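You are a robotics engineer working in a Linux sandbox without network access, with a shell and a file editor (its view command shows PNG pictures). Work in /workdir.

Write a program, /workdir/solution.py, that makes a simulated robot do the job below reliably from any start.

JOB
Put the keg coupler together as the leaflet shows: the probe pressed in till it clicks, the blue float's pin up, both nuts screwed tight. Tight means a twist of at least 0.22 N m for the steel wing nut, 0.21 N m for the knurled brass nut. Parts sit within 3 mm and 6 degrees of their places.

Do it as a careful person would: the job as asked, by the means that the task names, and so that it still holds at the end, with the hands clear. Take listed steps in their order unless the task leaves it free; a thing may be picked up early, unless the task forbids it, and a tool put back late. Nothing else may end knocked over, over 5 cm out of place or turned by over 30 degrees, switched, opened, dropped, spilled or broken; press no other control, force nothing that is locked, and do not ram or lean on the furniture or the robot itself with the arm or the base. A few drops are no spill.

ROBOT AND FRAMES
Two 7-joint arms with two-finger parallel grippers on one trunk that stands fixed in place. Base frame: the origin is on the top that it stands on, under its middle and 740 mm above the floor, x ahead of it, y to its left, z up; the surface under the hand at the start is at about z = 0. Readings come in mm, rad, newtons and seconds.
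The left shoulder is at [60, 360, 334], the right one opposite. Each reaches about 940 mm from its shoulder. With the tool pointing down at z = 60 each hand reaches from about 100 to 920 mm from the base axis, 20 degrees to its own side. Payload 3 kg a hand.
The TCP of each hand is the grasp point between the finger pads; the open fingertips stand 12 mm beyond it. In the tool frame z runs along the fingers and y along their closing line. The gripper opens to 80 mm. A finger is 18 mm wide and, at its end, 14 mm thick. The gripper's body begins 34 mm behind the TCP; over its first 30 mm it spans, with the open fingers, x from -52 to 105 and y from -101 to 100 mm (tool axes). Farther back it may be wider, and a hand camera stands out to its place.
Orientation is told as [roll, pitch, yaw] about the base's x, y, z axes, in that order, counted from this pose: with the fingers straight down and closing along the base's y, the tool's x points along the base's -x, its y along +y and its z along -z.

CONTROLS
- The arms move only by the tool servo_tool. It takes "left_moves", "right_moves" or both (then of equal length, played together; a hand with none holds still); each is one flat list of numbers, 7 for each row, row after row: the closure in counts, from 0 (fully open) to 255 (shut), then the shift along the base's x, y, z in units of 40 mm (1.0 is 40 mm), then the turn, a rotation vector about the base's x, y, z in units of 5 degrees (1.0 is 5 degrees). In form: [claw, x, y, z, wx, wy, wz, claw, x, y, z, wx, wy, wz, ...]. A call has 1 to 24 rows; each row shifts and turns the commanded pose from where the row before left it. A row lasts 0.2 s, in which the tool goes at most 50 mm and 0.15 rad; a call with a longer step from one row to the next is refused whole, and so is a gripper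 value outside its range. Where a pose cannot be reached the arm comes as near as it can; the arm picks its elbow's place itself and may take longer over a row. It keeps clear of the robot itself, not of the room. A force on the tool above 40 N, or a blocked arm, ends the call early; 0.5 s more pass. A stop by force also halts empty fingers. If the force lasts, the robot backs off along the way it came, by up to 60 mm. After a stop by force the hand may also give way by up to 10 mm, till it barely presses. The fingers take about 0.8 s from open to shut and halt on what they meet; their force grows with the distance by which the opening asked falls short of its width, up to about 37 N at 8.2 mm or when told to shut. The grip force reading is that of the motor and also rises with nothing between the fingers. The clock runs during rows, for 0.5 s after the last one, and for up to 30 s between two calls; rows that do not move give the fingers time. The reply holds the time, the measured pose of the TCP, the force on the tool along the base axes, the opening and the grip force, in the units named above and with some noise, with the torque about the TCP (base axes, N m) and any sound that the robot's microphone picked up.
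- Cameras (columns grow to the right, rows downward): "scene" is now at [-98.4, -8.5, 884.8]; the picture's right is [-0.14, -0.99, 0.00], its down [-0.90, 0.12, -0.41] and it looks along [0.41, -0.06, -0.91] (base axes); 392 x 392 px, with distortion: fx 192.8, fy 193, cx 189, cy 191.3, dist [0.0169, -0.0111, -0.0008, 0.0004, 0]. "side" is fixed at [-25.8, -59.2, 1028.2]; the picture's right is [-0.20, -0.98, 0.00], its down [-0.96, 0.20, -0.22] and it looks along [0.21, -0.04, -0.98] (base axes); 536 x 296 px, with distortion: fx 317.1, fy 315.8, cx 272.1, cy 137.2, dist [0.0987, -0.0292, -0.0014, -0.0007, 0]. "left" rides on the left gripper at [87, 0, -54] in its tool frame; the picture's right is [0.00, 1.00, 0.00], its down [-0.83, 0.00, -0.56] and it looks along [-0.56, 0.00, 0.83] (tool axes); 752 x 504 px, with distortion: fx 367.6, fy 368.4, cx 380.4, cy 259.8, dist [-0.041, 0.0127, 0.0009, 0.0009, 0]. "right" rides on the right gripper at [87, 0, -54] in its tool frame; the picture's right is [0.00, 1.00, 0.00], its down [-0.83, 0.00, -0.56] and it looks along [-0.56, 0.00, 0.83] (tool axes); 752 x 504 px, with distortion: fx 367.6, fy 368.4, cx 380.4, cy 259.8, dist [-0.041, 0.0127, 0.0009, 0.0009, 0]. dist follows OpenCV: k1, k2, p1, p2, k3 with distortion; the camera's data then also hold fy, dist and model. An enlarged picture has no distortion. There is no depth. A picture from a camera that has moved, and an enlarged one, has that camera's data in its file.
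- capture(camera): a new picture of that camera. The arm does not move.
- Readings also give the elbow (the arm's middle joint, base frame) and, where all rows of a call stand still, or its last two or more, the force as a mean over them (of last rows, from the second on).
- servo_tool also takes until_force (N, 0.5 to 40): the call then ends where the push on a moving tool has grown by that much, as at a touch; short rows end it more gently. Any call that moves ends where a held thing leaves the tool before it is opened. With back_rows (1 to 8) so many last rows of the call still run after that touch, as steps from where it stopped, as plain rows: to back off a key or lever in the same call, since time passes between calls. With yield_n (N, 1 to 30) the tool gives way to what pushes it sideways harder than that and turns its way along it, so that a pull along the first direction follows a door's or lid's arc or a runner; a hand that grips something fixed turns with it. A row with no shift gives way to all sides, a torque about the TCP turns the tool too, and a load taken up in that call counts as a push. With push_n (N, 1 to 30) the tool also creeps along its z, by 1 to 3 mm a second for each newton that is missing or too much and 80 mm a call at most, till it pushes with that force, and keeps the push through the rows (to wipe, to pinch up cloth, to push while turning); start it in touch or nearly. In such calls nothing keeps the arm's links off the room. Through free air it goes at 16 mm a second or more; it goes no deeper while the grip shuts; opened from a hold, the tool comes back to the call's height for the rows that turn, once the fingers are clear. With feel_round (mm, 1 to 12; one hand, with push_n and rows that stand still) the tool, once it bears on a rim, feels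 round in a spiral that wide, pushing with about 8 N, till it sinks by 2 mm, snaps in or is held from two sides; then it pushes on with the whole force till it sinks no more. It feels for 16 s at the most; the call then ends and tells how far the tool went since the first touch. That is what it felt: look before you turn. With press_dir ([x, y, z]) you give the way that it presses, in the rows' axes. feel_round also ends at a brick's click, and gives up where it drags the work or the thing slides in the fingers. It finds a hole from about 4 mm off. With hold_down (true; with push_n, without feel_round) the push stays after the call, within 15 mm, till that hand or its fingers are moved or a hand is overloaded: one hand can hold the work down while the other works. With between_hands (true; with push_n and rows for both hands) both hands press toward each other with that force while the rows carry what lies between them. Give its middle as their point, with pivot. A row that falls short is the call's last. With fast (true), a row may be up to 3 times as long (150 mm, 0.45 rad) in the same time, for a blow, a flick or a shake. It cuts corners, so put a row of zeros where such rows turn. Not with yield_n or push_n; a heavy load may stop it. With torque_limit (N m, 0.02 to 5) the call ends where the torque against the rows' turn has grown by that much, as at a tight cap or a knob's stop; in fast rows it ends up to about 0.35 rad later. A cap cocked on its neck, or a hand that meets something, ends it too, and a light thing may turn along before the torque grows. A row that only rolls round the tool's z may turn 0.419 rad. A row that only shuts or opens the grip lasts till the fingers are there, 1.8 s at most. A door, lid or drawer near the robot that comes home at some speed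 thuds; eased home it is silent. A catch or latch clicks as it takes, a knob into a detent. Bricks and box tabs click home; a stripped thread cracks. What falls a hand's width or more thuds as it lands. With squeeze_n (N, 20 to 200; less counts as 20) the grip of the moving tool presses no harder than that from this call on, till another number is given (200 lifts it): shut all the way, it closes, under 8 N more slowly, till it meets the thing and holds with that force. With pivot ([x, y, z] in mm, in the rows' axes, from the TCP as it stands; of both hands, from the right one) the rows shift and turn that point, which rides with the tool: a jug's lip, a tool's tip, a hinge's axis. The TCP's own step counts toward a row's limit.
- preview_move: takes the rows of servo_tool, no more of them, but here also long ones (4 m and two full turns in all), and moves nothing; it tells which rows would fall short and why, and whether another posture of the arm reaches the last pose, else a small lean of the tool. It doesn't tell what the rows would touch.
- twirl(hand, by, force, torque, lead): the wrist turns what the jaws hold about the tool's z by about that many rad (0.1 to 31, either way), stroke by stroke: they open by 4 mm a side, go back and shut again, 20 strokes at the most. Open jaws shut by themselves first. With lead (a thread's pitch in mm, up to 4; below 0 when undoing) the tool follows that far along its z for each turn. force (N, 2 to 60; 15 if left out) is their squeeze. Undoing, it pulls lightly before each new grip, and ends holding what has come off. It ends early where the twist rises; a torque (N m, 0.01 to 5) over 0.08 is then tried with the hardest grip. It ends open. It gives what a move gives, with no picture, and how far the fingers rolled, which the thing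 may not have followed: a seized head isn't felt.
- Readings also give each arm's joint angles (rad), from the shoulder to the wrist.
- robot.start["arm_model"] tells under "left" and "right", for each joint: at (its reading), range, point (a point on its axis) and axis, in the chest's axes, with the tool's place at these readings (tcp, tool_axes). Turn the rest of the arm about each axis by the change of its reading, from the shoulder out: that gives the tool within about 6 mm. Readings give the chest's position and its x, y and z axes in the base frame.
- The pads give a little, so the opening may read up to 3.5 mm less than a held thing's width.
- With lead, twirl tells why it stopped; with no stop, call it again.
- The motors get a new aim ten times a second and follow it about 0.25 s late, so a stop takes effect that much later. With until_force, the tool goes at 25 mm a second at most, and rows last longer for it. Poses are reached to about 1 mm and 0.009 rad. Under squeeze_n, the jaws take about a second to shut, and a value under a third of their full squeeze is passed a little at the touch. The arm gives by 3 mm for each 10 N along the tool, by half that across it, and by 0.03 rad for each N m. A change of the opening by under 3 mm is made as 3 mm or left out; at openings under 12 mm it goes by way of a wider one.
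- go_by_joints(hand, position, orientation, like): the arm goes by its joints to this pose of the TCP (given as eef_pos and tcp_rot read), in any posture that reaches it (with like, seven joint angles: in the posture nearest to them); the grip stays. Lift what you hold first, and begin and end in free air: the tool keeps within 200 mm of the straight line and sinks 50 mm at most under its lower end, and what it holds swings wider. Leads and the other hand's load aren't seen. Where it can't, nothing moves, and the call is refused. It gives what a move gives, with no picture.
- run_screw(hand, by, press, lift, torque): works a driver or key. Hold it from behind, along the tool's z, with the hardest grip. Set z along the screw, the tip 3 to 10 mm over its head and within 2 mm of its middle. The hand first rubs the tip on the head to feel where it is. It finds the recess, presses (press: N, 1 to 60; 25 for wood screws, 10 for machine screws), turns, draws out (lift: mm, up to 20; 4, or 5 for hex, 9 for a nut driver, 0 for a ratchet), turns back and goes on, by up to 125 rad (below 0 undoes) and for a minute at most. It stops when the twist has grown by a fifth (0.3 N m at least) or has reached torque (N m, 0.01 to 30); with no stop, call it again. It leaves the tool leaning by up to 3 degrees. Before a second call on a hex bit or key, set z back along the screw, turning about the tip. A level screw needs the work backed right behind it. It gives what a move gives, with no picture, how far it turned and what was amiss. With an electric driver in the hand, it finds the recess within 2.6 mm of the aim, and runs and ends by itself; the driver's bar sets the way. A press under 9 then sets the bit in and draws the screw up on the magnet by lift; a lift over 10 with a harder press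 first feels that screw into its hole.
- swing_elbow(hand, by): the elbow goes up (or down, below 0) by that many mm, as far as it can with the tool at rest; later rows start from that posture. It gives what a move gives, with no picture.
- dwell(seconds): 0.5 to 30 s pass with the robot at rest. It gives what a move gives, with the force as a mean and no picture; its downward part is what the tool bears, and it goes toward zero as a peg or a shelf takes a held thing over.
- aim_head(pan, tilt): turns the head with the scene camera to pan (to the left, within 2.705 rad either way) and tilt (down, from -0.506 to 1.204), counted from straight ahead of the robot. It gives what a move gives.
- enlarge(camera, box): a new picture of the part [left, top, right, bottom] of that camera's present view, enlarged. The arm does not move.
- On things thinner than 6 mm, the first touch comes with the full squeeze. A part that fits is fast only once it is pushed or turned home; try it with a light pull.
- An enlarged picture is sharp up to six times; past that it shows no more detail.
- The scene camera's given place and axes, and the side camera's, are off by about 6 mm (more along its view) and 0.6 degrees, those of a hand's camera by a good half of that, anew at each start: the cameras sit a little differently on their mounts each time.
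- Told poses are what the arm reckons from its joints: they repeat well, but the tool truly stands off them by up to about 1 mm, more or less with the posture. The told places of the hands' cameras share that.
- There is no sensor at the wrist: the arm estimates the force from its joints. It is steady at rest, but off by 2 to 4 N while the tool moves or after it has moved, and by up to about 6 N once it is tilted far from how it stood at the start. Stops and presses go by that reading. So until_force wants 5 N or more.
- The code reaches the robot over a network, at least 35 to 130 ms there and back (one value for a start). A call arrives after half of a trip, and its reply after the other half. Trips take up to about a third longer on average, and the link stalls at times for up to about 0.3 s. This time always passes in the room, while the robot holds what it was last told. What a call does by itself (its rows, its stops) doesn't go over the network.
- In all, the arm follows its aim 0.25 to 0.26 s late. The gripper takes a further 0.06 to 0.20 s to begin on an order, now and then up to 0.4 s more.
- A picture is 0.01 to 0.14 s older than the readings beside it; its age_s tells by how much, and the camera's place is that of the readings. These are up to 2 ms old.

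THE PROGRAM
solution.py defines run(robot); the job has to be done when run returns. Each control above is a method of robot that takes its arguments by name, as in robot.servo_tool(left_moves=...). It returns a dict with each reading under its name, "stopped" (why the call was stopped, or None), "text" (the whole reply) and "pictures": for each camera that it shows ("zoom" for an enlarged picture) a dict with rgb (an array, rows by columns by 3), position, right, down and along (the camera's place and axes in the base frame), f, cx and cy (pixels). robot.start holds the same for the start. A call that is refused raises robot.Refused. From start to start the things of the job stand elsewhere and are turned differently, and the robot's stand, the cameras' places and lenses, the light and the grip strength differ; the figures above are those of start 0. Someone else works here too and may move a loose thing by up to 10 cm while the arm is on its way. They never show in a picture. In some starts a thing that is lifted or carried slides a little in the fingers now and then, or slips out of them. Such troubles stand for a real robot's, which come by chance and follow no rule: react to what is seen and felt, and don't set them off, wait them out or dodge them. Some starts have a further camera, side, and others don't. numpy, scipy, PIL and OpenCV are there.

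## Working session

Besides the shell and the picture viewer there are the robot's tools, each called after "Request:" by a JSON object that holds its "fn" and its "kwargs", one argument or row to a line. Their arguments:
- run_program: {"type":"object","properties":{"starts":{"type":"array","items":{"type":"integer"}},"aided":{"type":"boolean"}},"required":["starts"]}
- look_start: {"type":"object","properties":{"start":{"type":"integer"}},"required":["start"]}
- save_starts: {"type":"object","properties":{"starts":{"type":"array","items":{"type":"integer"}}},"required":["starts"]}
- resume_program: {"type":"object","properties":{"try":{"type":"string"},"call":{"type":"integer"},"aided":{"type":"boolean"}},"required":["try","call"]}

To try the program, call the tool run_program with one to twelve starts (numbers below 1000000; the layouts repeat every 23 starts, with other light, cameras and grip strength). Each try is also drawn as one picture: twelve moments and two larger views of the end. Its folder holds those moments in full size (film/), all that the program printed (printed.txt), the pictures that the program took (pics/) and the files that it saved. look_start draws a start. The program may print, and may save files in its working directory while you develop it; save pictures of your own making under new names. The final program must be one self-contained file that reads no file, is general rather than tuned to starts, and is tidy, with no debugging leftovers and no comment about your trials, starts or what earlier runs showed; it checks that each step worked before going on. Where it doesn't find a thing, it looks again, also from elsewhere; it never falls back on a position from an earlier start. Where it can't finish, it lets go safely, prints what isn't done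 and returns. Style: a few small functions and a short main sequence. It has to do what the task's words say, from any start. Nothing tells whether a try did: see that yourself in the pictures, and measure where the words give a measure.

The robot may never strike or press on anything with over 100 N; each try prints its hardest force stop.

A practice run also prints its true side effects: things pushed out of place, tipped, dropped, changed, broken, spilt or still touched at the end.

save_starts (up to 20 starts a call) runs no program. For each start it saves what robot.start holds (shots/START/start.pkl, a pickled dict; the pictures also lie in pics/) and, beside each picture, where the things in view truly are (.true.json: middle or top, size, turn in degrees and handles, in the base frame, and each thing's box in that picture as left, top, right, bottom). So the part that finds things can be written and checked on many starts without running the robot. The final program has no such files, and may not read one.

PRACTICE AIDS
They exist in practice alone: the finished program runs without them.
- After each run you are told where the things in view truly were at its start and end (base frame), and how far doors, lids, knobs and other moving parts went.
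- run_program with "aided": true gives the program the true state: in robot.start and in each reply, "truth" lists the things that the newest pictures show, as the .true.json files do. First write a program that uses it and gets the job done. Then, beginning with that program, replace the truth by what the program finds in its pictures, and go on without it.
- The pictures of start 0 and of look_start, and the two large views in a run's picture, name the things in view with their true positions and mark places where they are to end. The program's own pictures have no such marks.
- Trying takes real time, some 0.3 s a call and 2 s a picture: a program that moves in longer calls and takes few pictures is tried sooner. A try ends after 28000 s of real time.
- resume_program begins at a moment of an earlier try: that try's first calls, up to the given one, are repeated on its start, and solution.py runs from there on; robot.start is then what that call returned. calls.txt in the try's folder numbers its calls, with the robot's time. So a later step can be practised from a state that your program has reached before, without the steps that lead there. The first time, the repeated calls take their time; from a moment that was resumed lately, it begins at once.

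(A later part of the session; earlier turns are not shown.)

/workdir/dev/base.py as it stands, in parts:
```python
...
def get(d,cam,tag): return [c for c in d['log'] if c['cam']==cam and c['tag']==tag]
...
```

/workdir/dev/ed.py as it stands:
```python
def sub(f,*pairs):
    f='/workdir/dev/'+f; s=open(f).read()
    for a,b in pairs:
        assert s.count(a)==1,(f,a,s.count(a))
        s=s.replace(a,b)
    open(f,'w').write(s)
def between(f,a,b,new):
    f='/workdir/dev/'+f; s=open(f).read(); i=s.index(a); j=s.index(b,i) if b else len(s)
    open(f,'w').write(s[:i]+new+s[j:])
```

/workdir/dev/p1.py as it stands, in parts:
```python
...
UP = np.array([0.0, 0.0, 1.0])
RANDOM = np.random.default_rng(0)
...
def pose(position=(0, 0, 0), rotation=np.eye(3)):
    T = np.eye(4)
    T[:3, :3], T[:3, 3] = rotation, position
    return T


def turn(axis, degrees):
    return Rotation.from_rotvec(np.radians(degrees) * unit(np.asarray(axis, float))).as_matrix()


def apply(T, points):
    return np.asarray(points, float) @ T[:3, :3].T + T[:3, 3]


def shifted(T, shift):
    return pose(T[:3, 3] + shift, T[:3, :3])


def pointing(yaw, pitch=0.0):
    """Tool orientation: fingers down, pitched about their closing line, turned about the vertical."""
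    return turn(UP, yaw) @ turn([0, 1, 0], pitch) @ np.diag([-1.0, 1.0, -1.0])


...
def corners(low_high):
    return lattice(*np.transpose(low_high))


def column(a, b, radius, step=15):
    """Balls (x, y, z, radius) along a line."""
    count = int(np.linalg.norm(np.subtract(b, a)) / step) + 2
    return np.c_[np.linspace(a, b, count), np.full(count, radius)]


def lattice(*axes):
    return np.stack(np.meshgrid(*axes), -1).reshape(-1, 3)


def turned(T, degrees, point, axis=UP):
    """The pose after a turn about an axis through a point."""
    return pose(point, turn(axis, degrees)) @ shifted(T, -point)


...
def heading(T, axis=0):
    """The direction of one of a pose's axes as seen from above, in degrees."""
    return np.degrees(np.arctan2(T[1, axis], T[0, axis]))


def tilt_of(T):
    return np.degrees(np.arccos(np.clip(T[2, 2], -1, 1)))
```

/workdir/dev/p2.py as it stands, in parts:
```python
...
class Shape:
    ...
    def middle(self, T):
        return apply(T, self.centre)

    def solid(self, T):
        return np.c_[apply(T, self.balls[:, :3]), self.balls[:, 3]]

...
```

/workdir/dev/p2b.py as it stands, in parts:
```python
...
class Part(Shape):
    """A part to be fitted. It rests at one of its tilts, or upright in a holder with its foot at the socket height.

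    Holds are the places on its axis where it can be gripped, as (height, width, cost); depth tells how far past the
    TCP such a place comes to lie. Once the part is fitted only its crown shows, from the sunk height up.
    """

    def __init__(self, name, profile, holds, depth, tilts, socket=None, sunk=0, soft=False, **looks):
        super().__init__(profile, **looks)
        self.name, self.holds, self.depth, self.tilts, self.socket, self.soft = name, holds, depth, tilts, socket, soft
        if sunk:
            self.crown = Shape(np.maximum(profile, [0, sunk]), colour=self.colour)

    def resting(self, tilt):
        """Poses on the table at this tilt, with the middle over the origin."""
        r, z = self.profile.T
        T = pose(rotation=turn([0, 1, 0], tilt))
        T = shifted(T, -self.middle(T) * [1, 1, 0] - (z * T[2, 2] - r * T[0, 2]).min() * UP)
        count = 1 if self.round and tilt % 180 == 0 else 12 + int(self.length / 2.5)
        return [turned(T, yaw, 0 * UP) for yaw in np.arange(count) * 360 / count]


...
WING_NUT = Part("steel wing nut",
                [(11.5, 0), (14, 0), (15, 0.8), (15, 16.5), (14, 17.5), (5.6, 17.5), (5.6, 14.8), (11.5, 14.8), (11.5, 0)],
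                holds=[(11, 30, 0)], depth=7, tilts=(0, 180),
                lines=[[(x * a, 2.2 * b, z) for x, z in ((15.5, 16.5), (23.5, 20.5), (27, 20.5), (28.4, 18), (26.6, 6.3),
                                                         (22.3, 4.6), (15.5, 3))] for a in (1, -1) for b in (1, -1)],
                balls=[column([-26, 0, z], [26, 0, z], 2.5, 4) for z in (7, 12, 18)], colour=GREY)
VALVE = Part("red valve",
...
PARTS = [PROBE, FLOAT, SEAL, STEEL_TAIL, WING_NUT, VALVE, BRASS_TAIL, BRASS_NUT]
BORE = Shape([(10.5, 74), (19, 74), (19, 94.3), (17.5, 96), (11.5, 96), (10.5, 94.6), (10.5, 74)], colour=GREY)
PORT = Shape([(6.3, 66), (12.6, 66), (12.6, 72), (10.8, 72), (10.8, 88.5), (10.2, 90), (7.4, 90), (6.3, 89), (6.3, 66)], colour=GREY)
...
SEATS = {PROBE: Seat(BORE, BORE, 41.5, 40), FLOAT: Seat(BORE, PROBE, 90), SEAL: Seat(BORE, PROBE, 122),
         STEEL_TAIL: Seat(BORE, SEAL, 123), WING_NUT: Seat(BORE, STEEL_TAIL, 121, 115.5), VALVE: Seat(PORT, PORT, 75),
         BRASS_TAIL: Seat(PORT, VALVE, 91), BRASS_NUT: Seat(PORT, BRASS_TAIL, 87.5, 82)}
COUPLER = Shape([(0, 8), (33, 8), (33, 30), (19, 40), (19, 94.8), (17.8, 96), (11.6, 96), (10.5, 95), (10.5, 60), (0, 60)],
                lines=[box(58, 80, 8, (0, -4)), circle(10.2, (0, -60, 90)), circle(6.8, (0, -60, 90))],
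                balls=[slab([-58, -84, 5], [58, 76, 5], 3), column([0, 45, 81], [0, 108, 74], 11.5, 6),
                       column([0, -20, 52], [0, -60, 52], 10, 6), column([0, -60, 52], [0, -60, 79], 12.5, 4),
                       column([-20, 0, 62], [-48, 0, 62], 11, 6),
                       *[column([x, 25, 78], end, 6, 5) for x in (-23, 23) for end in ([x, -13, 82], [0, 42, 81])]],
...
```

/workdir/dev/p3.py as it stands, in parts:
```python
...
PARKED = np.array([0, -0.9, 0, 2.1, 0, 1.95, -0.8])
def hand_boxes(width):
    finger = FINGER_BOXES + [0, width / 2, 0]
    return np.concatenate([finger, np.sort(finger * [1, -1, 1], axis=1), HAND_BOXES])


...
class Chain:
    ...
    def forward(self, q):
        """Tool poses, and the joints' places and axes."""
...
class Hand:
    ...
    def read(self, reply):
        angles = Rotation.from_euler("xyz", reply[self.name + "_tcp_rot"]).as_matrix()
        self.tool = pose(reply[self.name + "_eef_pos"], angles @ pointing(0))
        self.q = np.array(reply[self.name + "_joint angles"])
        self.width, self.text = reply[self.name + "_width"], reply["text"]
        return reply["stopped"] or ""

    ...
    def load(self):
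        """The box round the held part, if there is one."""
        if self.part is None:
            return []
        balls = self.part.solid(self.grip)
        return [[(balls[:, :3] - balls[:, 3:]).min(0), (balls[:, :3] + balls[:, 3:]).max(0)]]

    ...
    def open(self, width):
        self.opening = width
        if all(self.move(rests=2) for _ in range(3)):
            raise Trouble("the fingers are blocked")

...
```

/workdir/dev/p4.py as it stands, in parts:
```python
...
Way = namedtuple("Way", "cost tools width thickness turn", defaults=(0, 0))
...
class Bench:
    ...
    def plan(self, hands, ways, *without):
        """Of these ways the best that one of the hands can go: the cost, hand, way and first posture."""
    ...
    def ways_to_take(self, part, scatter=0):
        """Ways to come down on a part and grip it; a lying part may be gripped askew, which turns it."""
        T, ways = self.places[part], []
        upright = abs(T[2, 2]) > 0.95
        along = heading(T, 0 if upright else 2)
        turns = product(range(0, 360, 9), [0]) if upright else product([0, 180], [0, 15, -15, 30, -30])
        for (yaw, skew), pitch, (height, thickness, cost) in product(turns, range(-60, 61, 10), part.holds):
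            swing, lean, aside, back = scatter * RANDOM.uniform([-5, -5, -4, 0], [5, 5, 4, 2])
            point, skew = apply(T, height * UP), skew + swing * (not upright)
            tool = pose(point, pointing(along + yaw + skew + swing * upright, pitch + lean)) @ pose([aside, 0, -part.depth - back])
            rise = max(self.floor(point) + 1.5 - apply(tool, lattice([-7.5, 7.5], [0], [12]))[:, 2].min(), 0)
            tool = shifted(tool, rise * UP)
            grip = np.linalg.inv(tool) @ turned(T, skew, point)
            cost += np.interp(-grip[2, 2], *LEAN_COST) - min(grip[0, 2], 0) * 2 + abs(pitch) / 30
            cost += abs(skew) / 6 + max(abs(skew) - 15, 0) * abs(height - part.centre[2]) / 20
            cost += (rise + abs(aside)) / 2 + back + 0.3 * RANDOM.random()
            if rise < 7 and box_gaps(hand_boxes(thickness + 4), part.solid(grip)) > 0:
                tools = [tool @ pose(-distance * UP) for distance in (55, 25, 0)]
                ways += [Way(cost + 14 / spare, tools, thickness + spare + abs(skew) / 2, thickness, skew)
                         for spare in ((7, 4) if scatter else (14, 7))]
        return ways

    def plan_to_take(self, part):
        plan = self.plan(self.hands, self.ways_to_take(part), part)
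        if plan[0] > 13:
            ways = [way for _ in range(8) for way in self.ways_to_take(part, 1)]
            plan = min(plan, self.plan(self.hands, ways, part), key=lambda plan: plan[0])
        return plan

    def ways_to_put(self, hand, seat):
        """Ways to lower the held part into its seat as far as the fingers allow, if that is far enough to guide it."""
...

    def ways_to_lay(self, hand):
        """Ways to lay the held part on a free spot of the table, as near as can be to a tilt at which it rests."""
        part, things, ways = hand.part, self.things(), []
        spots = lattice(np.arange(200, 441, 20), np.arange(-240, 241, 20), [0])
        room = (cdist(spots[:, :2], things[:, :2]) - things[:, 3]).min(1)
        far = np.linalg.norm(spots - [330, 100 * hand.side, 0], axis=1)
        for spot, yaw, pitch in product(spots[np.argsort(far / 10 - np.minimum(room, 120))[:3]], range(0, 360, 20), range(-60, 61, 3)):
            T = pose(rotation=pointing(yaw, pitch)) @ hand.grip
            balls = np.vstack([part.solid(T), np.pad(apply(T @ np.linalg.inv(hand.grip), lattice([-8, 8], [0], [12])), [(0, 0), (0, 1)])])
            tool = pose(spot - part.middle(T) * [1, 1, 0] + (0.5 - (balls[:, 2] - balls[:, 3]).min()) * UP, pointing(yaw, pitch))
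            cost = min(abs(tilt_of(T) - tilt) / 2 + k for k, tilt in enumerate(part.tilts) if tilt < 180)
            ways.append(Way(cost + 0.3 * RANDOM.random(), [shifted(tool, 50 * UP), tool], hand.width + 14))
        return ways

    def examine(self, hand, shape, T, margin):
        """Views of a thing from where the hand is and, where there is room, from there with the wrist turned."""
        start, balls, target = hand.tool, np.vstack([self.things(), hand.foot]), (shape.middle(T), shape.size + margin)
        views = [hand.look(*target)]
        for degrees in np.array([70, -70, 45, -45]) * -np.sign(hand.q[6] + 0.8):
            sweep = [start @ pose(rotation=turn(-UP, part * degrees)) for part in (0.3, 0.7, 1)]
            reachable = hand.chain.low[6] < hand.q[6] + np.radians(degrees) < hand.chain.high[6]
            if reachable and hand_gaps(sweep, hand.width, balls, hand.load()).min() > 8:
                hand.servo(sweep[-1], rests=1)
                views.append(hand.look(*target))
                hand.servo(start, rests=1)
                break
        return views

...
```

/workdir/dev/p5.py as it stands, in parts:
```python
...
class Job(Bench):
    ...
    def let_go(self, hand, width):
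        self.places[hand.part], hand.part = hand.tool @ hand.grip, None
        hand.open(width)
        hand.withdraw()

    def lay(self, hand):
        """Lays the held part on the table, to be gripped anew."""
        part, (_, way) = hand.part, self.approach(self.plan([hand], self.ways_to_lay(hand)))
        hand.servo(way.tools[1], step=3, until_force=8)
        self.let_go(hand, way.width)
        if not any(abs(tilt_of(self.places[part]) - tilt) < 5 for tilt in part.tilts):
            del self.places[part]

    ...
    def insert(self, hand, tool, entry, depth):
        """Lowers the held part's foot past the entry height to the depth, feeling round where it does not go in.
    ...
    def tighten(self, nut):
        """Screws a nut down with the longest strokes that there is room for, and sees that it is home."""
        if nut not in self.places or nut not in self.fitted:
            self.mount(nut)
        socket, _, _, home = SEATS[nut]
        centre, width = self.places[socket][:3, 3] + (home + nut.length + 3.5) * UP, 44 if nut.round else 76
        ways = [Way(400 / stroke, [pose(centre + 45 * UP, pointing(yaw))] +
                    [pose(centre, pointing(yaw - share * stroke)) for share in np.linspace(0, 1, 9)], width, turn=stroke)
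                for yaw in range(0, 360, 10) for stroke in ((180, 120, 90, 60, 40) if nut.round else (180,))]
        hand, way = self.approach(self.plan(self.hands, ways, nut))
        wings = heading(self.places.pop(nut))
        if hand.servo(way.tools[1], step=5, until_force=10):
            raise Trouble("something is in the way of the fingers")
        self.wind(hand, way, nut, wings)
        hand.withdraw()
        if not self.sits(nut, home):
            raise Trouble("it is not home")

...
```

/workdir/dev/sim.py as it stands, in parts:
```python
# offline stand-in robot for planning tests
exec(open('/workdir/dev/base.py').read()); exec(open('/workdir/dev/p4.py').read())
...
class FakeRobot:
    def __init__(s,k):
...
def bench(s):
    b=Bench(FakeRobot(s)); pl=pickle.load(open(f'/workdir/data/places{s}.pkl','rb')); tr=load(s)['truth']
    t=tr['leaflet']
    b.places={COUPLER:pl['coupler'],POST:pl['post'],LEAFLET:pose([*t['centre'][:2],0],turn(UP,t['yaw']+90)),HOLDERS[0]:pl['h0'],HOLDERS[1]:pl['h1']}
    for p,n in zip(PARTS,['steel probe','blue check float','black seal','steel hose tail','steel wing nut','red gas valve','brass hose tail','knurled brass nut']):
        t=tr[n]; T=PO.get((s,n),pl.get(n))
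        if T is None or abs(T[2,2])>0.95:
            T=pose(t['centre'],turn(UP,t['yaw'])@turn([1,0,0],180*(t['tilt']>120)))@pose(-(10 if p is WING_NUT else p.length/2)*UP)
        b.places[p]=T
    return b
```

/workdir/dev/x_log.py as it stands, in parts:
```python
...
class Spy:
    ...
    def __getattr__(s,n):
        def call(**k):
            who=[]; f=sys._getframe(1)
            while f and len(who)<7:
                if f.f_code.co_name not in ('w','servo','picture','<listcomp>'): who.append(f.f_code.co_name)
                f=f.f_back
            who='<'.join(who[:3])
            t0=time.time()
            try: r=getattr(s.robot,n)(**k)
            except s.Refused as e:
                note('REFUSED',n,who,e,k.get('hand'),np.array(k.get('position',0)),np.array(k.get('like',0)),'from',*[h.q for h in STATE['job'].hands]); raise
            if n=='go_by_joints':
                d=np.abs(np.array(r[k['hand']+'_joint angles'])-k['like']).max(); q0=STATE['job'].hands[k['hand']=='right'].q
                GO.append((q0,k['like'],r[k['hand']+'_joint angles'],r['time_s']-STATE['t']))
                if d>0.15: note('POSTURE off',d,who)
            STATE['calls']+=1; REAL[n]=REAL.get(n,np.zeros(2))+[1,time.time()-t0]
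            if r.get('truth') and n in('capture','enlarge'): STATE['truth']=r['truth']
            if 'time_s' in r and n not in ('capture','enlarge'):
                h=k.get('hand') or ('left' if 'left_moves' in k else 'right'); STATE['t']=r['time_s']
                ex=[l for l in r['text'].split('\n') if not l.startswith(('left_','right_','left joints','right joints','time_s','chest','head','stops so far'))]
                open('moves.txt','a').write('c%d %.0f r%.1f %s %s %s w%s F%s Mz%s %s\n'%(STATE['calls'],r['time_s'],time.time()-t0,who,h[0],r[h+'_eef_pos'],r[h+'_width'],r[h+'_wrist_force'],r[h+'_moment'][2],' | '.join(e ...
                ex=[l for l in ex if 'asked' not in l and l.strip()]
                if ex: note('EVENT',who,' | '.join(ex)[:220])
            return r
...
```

```bash
cd /workdir/dev; cat > /tmp/ed3.py <<'E'
import sys; sys.path.insert(0,'/workdir/dev')
from ed import *
sub('p2b.py',('''        r, z = self.profile.T
        T = pose(rotation=turn([0, 1, 0], tilt))
        T = shifted(T, -self.middle(T) * [1, 1, 0] - (z * T[2, 2] - r * T[0, 2]).min() * UP)
''','''        T = pose(rotation=turn([0, 1, 0], tilt))
        T = shifted(T, -self.middle(T) * [1, 1, 0] - self.bottom(T) * UP)
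'''),
('''    def resting(self, tilt):''','''    def bottom(self, T):
        return (self.solid(T) @ [0, 0, 1, -1]).min()

    def resting(self, tilt):'''),
('''    Holds are the places''','''    From tilts of 180 degrees and more it has to be turned over before it can be fitted.
    Holds are the places'''),
('''holds=[(11, 30, 0)], depth=7, tilts=(0, 180),
                lines=[[(x * a, 2.2 * b, z) for x, z in''','''holds=[(11, 30, 0)], depth=7, tilts=(0, 180, 270),
                lines=[[(2.2 * b, y * a, z) for y, z in'''),
('balls=[column([-26, 0, z], [26, 0, z], 2.5, 4) for z in (7, 12, 18)]','balls=[column([0, 17 * a, z], [0, 26 * a, z], 2.5, 4) for z in (7, 12, 18) for a in (1, -1)]'))
sub('p5.py',('wings = heading(self.places.pop(nut))','wings = heading(self.places.pop(nut), 1)'),
('''        self.let_go(hand, way.width)
        if not any(abs(tilt_of(self.places[part]) - tilt) < 5 for tilt in part.tilts):
''','''        self.let_go(hand, way.width)
        if part.bottom(self.places[part]) > 6 or min(abs(tilt_of(self.places[part]) - part.tilts)) > 5:
'''))
sub('p4.py',('''        turns = product(range(0, 360, 9), [0]) if upright else product([0, 180], [0, 15, -15, 30, -30])
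        for (yaw, skew), pitch, (height, thickness, cost) in product(turns, range(-60, 61, 10), part.holds):
''','''        if upright:
            yaws, skews, holds = range(0, 360, 9), [0], part.holds
        elif part.round:
            yaws, skews, holds = [0, 180], [0, 15, -15, 30, -30], part.holds
        else:
            yaws, skews, holds = [90, 270], [0], [(part.length / 2, part.length, 0)]
        for yaw, skew, pitch, (height, thickness, cost) in product(yaws, skews, range(-60, 61, 10), holds):
'''))
between('p4.py','    def ways_to_lay','    def examine','''    def ways_to_lay(self, hand):
        """Ways to let the held part go low over a free spot, as near as can be to a tilt from which it can be fitted."""
        part, things, ways = hand.part, self.things(), []
        spots = lattice(np.arange(200, 441, 20), np.arange(-240, 241, 20), [0])
        room = (cdist(spots[:, :2], things[:, :2]) - things[:, 3]).min(1)
        far = np.linalg.norm(spots - [330, 100 * hand.side, 0], axis=1)
        spots = spots[np.argsort(far / 10 - np.minimum(room, 120))[:3]]
        body = np.vstack([corners(box) for box in hand_boxes(hand.width + 14)])
        for axis, lean in product(np.eye(3)[:2], range(-84, 85, 3)):
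            tool = pose(rotation=turn(axis, lean) @ pointing(0))
            T, heights = tool @ hand.grip, apply(tool, body)[:, 2]
            lowest = min(part.bottom(T) - 0.5, heights[:48].min() + 1, heights[48:].min() - 5)
            error = min(abs(tilt_of(T) - tilt) + 2 * k for k, tilt in enumerate(part.tilts) if tilt < 180)
            cost, drop = error / 2 + 20 * (error > 50), part.bottom(T) - lowest
            for spot, yaw in product(spots, range(0, 360, 20) if drop < 40 else ()):
                low = pose(spot - lowest * UP, turn(UP, yaw)) @ shifted(tool, -part.middle(T) * [1, 1, 0])
                ways.append(Way(cost + drop / 4 + 0.3 * RANDOM.random(), [shifted(low, 50 * UP), low], hand.width + 14))
        return ways

''')
sub('sim.py',("T=pose(t['centre'],turn(UP,t['yaw'])@","T=pose(t['centre'],turn(UP,t['yaw']+90*(p is WING_NUT))@"))
E
python3 /tmp/ed3.py; ./mk x_log.py; cat > /tmp/e3.py <<'E'
exec(open('/workdir/dev/sim.py').read())
for s in range(23):
    tr=load(s)['truth']; print(s,[(k[:9],t['tilt']) for k,t in tr.items() if t.get('tilt',0)>5],end='; ')
b=bench(5); print()
b.places[BORE]=b.places[COUPLER]; b.places[PORT]=b.places[COUPLER]@pose([0,-60,0])
for h in b.hands: h.q=PARKED; h.tool=h.chain.forward(PARKED[None])[0][0]
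for p in PARTS:
    keep=b.places[p]
    for tilt in p.tilts:
      for yaw in (0,100,230):
        T=b.places[p]=shifted(turned(p.resting(tilt)[0],yaw,0*UP),[400,150,0]); t=time.time()
        c,h,w,q=b.plan_to_take(p)
        if h is None: print(p.name,tilt,yaw,'NONE'); continue
        G=np.linalg.inv(w.tools[-1])@turned(T,w.turn,apply(w.tools[-1],p.depth*UP))
        del b.places[p]; h.part,h.grip,h.width=p,G,w.thickness-1
        S=SEATS[p]; seat=shifted(b.places[S.socket],S.height*UP); base=b.places.get(S.base)
        if S.base in PARTS: b.places[S.base]=shifted(b.places[S.socket],SEATS[S.base].height*UP)
        c1=b.plan([h],b.ways_to_put(h,seat))[0]
        b.places[S.base]=base
        c2,h2,w2,_=b.plan([h],b.ways_to_lay(h)); h.part=None
        print(p.name,tilt,yaw,'take %.0f'%c,w.tools[-1][2,:3].round(2),'put %.0f'%c1,'lay %.0f'%c2,*(['tilt %.0f drop %.0f'%(tilt_of(w2.tools[-1]@G),p.bottom(w2.tools[-1]@G)),w2.tools[-1][2,:3].round(2)] if h2 else []),'%.1fs'%(time.time()-t),flush=True)
    b.places[p]=keep
E
OMP_NUM_THREADS=1 python3 /tmp/e3.py
```

```text
0 [('steel pro', 87)]; 1 [('steel pro', 86)]; 2 [('red gas v', 180), ('steel pro', 86)]; 3 [('steel pro', 86)]; 4 [('steel pro', 86)]; 5 [('steel pro', 86)]; 6 [('steel pro', 95)]; 7 [('steel pro', 86)]; 8 [('steel pro', 86)]; 9 [('steel pro', 86)]; 10 [('steel pro', 95)]; 11 [('blue chec', 90), ('steel pro', 86)]; 12 [('steel pro', 86)]; 13 [('steel pro', 86)]; 14 [('steel pro', 86)]; 15 [('steel pro', 86)]; 16 [('steel pro', 86)]; 17 [('steel pro', 86)]; 18 [('steel pro', 86)]; 19 [('steel pro', 86)]; 20 [('steel pro', 86)]; 21 [('steel pro', 95)]; 22 [('steel pro', 86)]; 
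steel probe 86 0 take 7 [ 0.  0. -1.] put 3 lay 1 tilt 86 drop 1 [ 0.    0.05 -1.  ] 1.3s
steel probe 86 100 take 7 [ 0.34  0.   -0.94] put 2 lay 1 tilt 87 drop 0 [ 0.36  0.   -0.93] 1.6s
steel probe 86 230 take 7 [ 0.  0. -1.] put 6 lay 1 tilt 86 drop 0 [ 0.    0.05 -1.  ] 1.1s
steel probe 0 0 take 2 [ 0.  0. -1.] put 2 lay 2 tilt 0 drop 0 [ 0.  0. -1.] 3.0s
steel probe 0 100 take 2 [ 0.  0. -1.] put 2 lay 2 tilt 0 drop 0 [ 0.  0. -1.] 3.1s
steel probe 0 230 take 2 [ 0.  0. -1.] put 2 lay 2 tilt 0 drop 0 [ 0.  0. -1.] 2.8s
blue float 0 0 take 2 [ 0.  0. -1.] put 6 lay 1 tilt 0 drop 0 [ 0.  0. -1.] 1.7s
blue float 0 100 take 2 [ 0.  0. -1.] put 6 lay 1 tilt 0 drop 0 [ 0.  0. -1.] 1.6s
blue float 0 230 take 2 [ 0.  0. -1.] put 6 lay 1 tilt 0 drop 0 [ 0.  0. -1.] 1.7s
blue float 90 0 take 7 [-0.17  0.   -0.98] put 5 lay 3 tilt 89 drop 0 [-0.16  0.   -0.99] 1.3s
blue float 90 100 take 9 [ 0.17  0.   -0.98] put 6 lay 2 tilt 89 drop 0 [ 0.16  0.   -0.99] 1.3s
blue float 90 230 take 10 [ 0.17  0.   -0.98] put 6 lay 2 tilt 89 drop 0 [ 0.16  0.   -0.99] 1.1s
black seal 0 0 take 2 [ 0.  0. -1.] put 5 lay 1 tilt 0 drop 0 [ 0.  0. -1.] 1.3s
black seal 0 100 take 2 [ 0.  0. -1.] put 5 lay 1 tilt 0 drop 0 [ 0.  0. -1.] 2.4s
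black seal 0 230 take 2 [ 0.  0. -1.] put 5 lay 1 tilt 0 drop 0 [ 0.  0. -1.] 1.5s
steel hose tail 98 0 take 9 [-0.34  0.   -0.94] put 1 lay 1 tilt 99 drop 0 [-0.36  0.   -0.93] 1.3s
steel hose tail 98 100 take 10 [ 0.34  0.   -0.94] put 1 lay 1 tilt 99 drop 1 [ 0.36  0.   -0.93] 1.3s
steel hose tail 98 230 take 12 [ 0.17  0.   -0.98] put 4 lay 1 tilt 97 drop 0 [ 0.16  0.   -0.99] 1.0s
steel hose tail 180 0 take 25 [ 0.77  0.   -0.64] put inf lay 7 tilt 100 drop 9 [-0.5   0.   -0.87] 9.5s
steel hose tail 180 100 take 25 [ 0.77  0.   -0.64] put inf lay 7 tilt 100 drop 9 [-0.5   0.   -0.87] 9.1s
steel hose tail 180 230 take 25 [ 0.77  0.   -0.64] put inf lay 7 tilt 100 drop 9 [-0.5   0.   -0.87] 9.5s
steel wing nut 0 0 take 2 [ 0.  0. -1.] put 2 lay 1 tilt 0 drop 0 [ 0.  0. -1.] 2.7s
steel wing nut 0 100 take 2 [ 0.  0. -1.] put 2 lay 1 tilt 0 drop 0 [ 0.  0. -1.] 2.0s
steel wing nut 0 230 take 2 [ 0.  0. -1.] put 2 lay 1 tilt 0 drop 0 [ 0.  0. -1.] 1.7s
steel wing nut 180 0 take 27 [ 0.77  0.   -0.64] put inf lay 70 tilt 79 drop 29 [-0.78  0.   -0.63] 4.2s
steel wing nut 180 100 take 26 [ 0.77  0.   -0.64] put inf lay 70 tilt 76 drop 33 [-0.81  0.   -0.59] 4.3s
steel wing nut 180 230 take 28 [ 0.77  0.   -0.64] put inf lay 71 tilt 94 drop 0 [-0.59  0.   -0.81] 5.5s
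steel wing nut 270 0 take 8 [ 0.  0. -1.] put inf lay 34 tilt 45 drop 33 [ 0.    0.71 -0.71] 1.0s
steel wing nut 270 100 take 8 [ 0.  0. -1.] put inf lay 34 tilt 42 drop 38 [ 0.    0.74 -0.67] 0.8s
steel wing nut 270 230 take 10 [ 0.64  0.   -0.77] put inf lay 34 tilt 42 drop 38 [ 0.   -0.74 -0.67] 0.7s
red valve 0 0 take 2 [ 0.  0. -1.] put 6 lay 1 tilt 0 drop 0 [ 0.  0. -1.] 1.5s
red valve 0 100 take 2 [ 0.  0. -1.] put 6 lay 1 tilt 0 drop 0 [ 0.  0. -1.] 1.5s
red valve 0 230 take 2 [ 0.  0. -1.] put 6 lay 1 tilt 0 drop 0 [ 0.  0. -1.] 1.6s
red valve 180 0 take 29 [ 0.77  0.   -0.64] put inf lay 22 tilt 100 drop 1 [-0.5   0.   -0.87] 6.8s
red valve 180 100 take 29 [ 0.77  0.   -0.64] put inf lay 22 tilt 100 drop 1 [-0.5   0.   -0.87] 6.0s
red valve 180 230 take 29 [ 0.77  0.   -0.64] put inf lay 23 tilt 100 drop 1 [-0.5   0.   -0.87] 5.2s
red valve 65 0 take 4 [ 0.  0. -1.] put 5 lay 3 tilt 65 drop 0 [ 0.   -0.05 -1.  ] 0.9s
red valve 65 100 take 5 [ 0.17  0.   -0.98] put 7 lay 4 tilt 66 drop 0 [ 0.16  0.   -0.99] 1.0s
red valve 65 230 take 6 [ 0.34  0.   -0.94] put 5 lay 3 tilt 64 drop 0 [ 0.36  0.   -0.93] 0.7s
brass hose tail 100 0 take 9 [-0.34  0.   -0.94] put 3 lay 1 tilt 101 drop 0 [-0.36  0.   -0.93] 1.0s
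brass hose tail 100 100 take 10 [-0.34  0.   -0.94] put 1 lay 2 tilt 101 drop 0 [-0.36  0.   -0.93] 1.0s
brass hose tail 100 230 take 14 [ 0.34  0.   -0.94] put 7 lay 1 tilt 101 drop 1 [ 0.36  0.   -0.93] 2.3s
brass hose tail 180 0 take 26 [ 0.77  0.   -0.64] put inf lay 6 tilt 100 drop 9 [-0.5   0.   -0.87] 8.8s
brass hose tail 180 100 take 26 [ 0.77  0.   -0.64] put inf lay 6 tilt 100 drop 9 [-0.5   0.   -0.87] 9.3s
brass hose tail 180 230 take 26 [ 0.77  0.   -0.64] put inf lay 6 tilt 100 drop 9 [-0.5   0.   -0.87] 9.2s
knurled brass nut 0 0 take 2 [ 0.  0. -1.] put 3 lay 1 tilt 0 drop 0 [ 0.  0. -1.] 1.7s
knurled brass nut 0 100 take 2 [ 0.  0. -1.] put 3 lay 1 tilt 0 drop 0 [ 0.  0. -1.] 1.7s
knurled brass nut 0 230 take 2 [ 0.  0. -1.] put 3 lay 1 tilt 0 drop 0 [ 0.  0. -1.] 1.9s
knurled brass nut 180 0 take 27 [ 0.77  0.   -0.64] put inf lay 10 tilt 97 drop 2 [-0.54  0.   -0.84] 6.3s
knurled brass nut 180 100 take 27 [ 0.77  0.   -0.64] put inf lay 10 tilt 97 drop 2 [-0.54  0.   -0.84] 5.4s
knurled brass nut 180 230 take 27 [ 0.77  0.   -0.64] put inf lay 10 tilt 97 drop 2 [-0.54  0.   -0.84] 6.1s
knurled brass nut 90 0 take 5 [-0.34  0.   -0.94] put 2 lay 3 tilt 91 drop 0 [-0.36  0.   -0.93] 1.2s
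knurled brass nut 90 100 take 7 [ 0.64  0.   -0.77] put 2 lay 4 tilt 89 drop 0 [ 0.63  0.   -0.78] 1.1s
knurled brass nut 90 230 take 8 [ 0.17  0.   -0.98] put 4 lay 3 tilt 89 drop 0 [ 0.16  0.   -0.99] 0.9s
```

```bash
cd /workdir/dev; python3 - <<'E'
from ed import *
sub('x_log.py',("w%s F%s Mz%s %s\\n'%(","w%s g%s F%s Mz%s %s\\n'%("),("r[h+'_width'],r[h+'_wrist_force']","r[h+'_width'],r[h+'_grip_force'],r[h+'_wrist_force']"),
("ex=[l for l in ex if 'asked' not in l and l.strip()]","ex=[l for l in ex if ('asked' not in l or 'torque' in l) and l.strip()]"))
E
./mk x_log.py; timeout 550 ./par e_plan.py
```

```text
0 17 probe 19 l h81 l84 s14 w14 g2 put 3 | nut 8 r h17 l-9 s0 w14 g11 put 2
1 21 probe 45 l h43 l126 s30 w29 g3 LAY 1 t87
2 33 probe 21 l h21 l86 s15 w21 g7 LAY 3 t86 | valve(early 33) 33 r h5 l-130 s0 w14 g4 LAY 23 t100
3 29 probe 5 r h73 l76 s0 w14 g34 put 2 | nut(early 15) 17 l h18 l25 s0 w7 g6 put 2 | nut(early 9) 9 l h18 l-19 s0 w14 g26 put 2
4 9 probe 10 l h73 l86 s-15 w21 g8 put 3
5 10 probe 8 l h73 l-76 s0 w14 g15 put 2
6 50 probe 7 l h74 l-67 s0 w14 g14 put 2 | valve(early 15) 43 r h25 l-19 s0 w7 g0 put 5
7 16 probe 15 r h21 l85 s0 w14 g11 LAY 1 t85
8 14 probe 5 r h73 l86 s0 w14 g35 put 3 | valve(early 7) 13 l h26 l9 s0 w14 g3 put 4
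9 17 probe 17 r h22 l66 s0 w14 g11 LAY 2 t84
10 10 probe 8 l h73 l77 s0 w14 g13 put 3 | valve 9 l h25 l-19 s0 w14 g25 put 4
11 17 probe 15 r h74 l-56 s15 w14 g4 put 2 | float(early 14) 13 l h16 l-84 s0 w7 g11 put 11
12 11 probe 8 l h73 l76 s0 w7 g6 put 2
13 11 probe 5 l h73 l85 s0 w14 g27 put 3
14 12 probe 5 r h73 l86 s0 w14 g49 put 3
15 14 probe 5 r h73 l85 s0 w14 g12 put 3 | nut(early 9) 10 r h18 l9 s0 w7 g3 put 3
16 12 probe 7 r h73 l76 s0 w14 g11 put 2
17 18 probe 16 r h72 l-95 s0 w14 g14 LAY 1 t86
18 14 probe 8 r h75 l-46 s0 w14 g10 put 2 | nut(early 11) 11 r h17 l9 s0 w14 g8 put 2
19 17 probe 14 r h59 l86 s-15 w21 g4 LAY 1 t86 | tail 7 l h27 l-29 s0 w14 g20 put 1
20 17 probe 20 l h81 l-76 s15 w21 g3 put 1 | tail 8 l h27 l-29 s0 w14 g19 put 1
21 11 probe 5 r h73 l86 s0 w14 g21 put 3
22 18 probe 21 r h9 l-86 s15 w21 g7 LAY 1 t86
```

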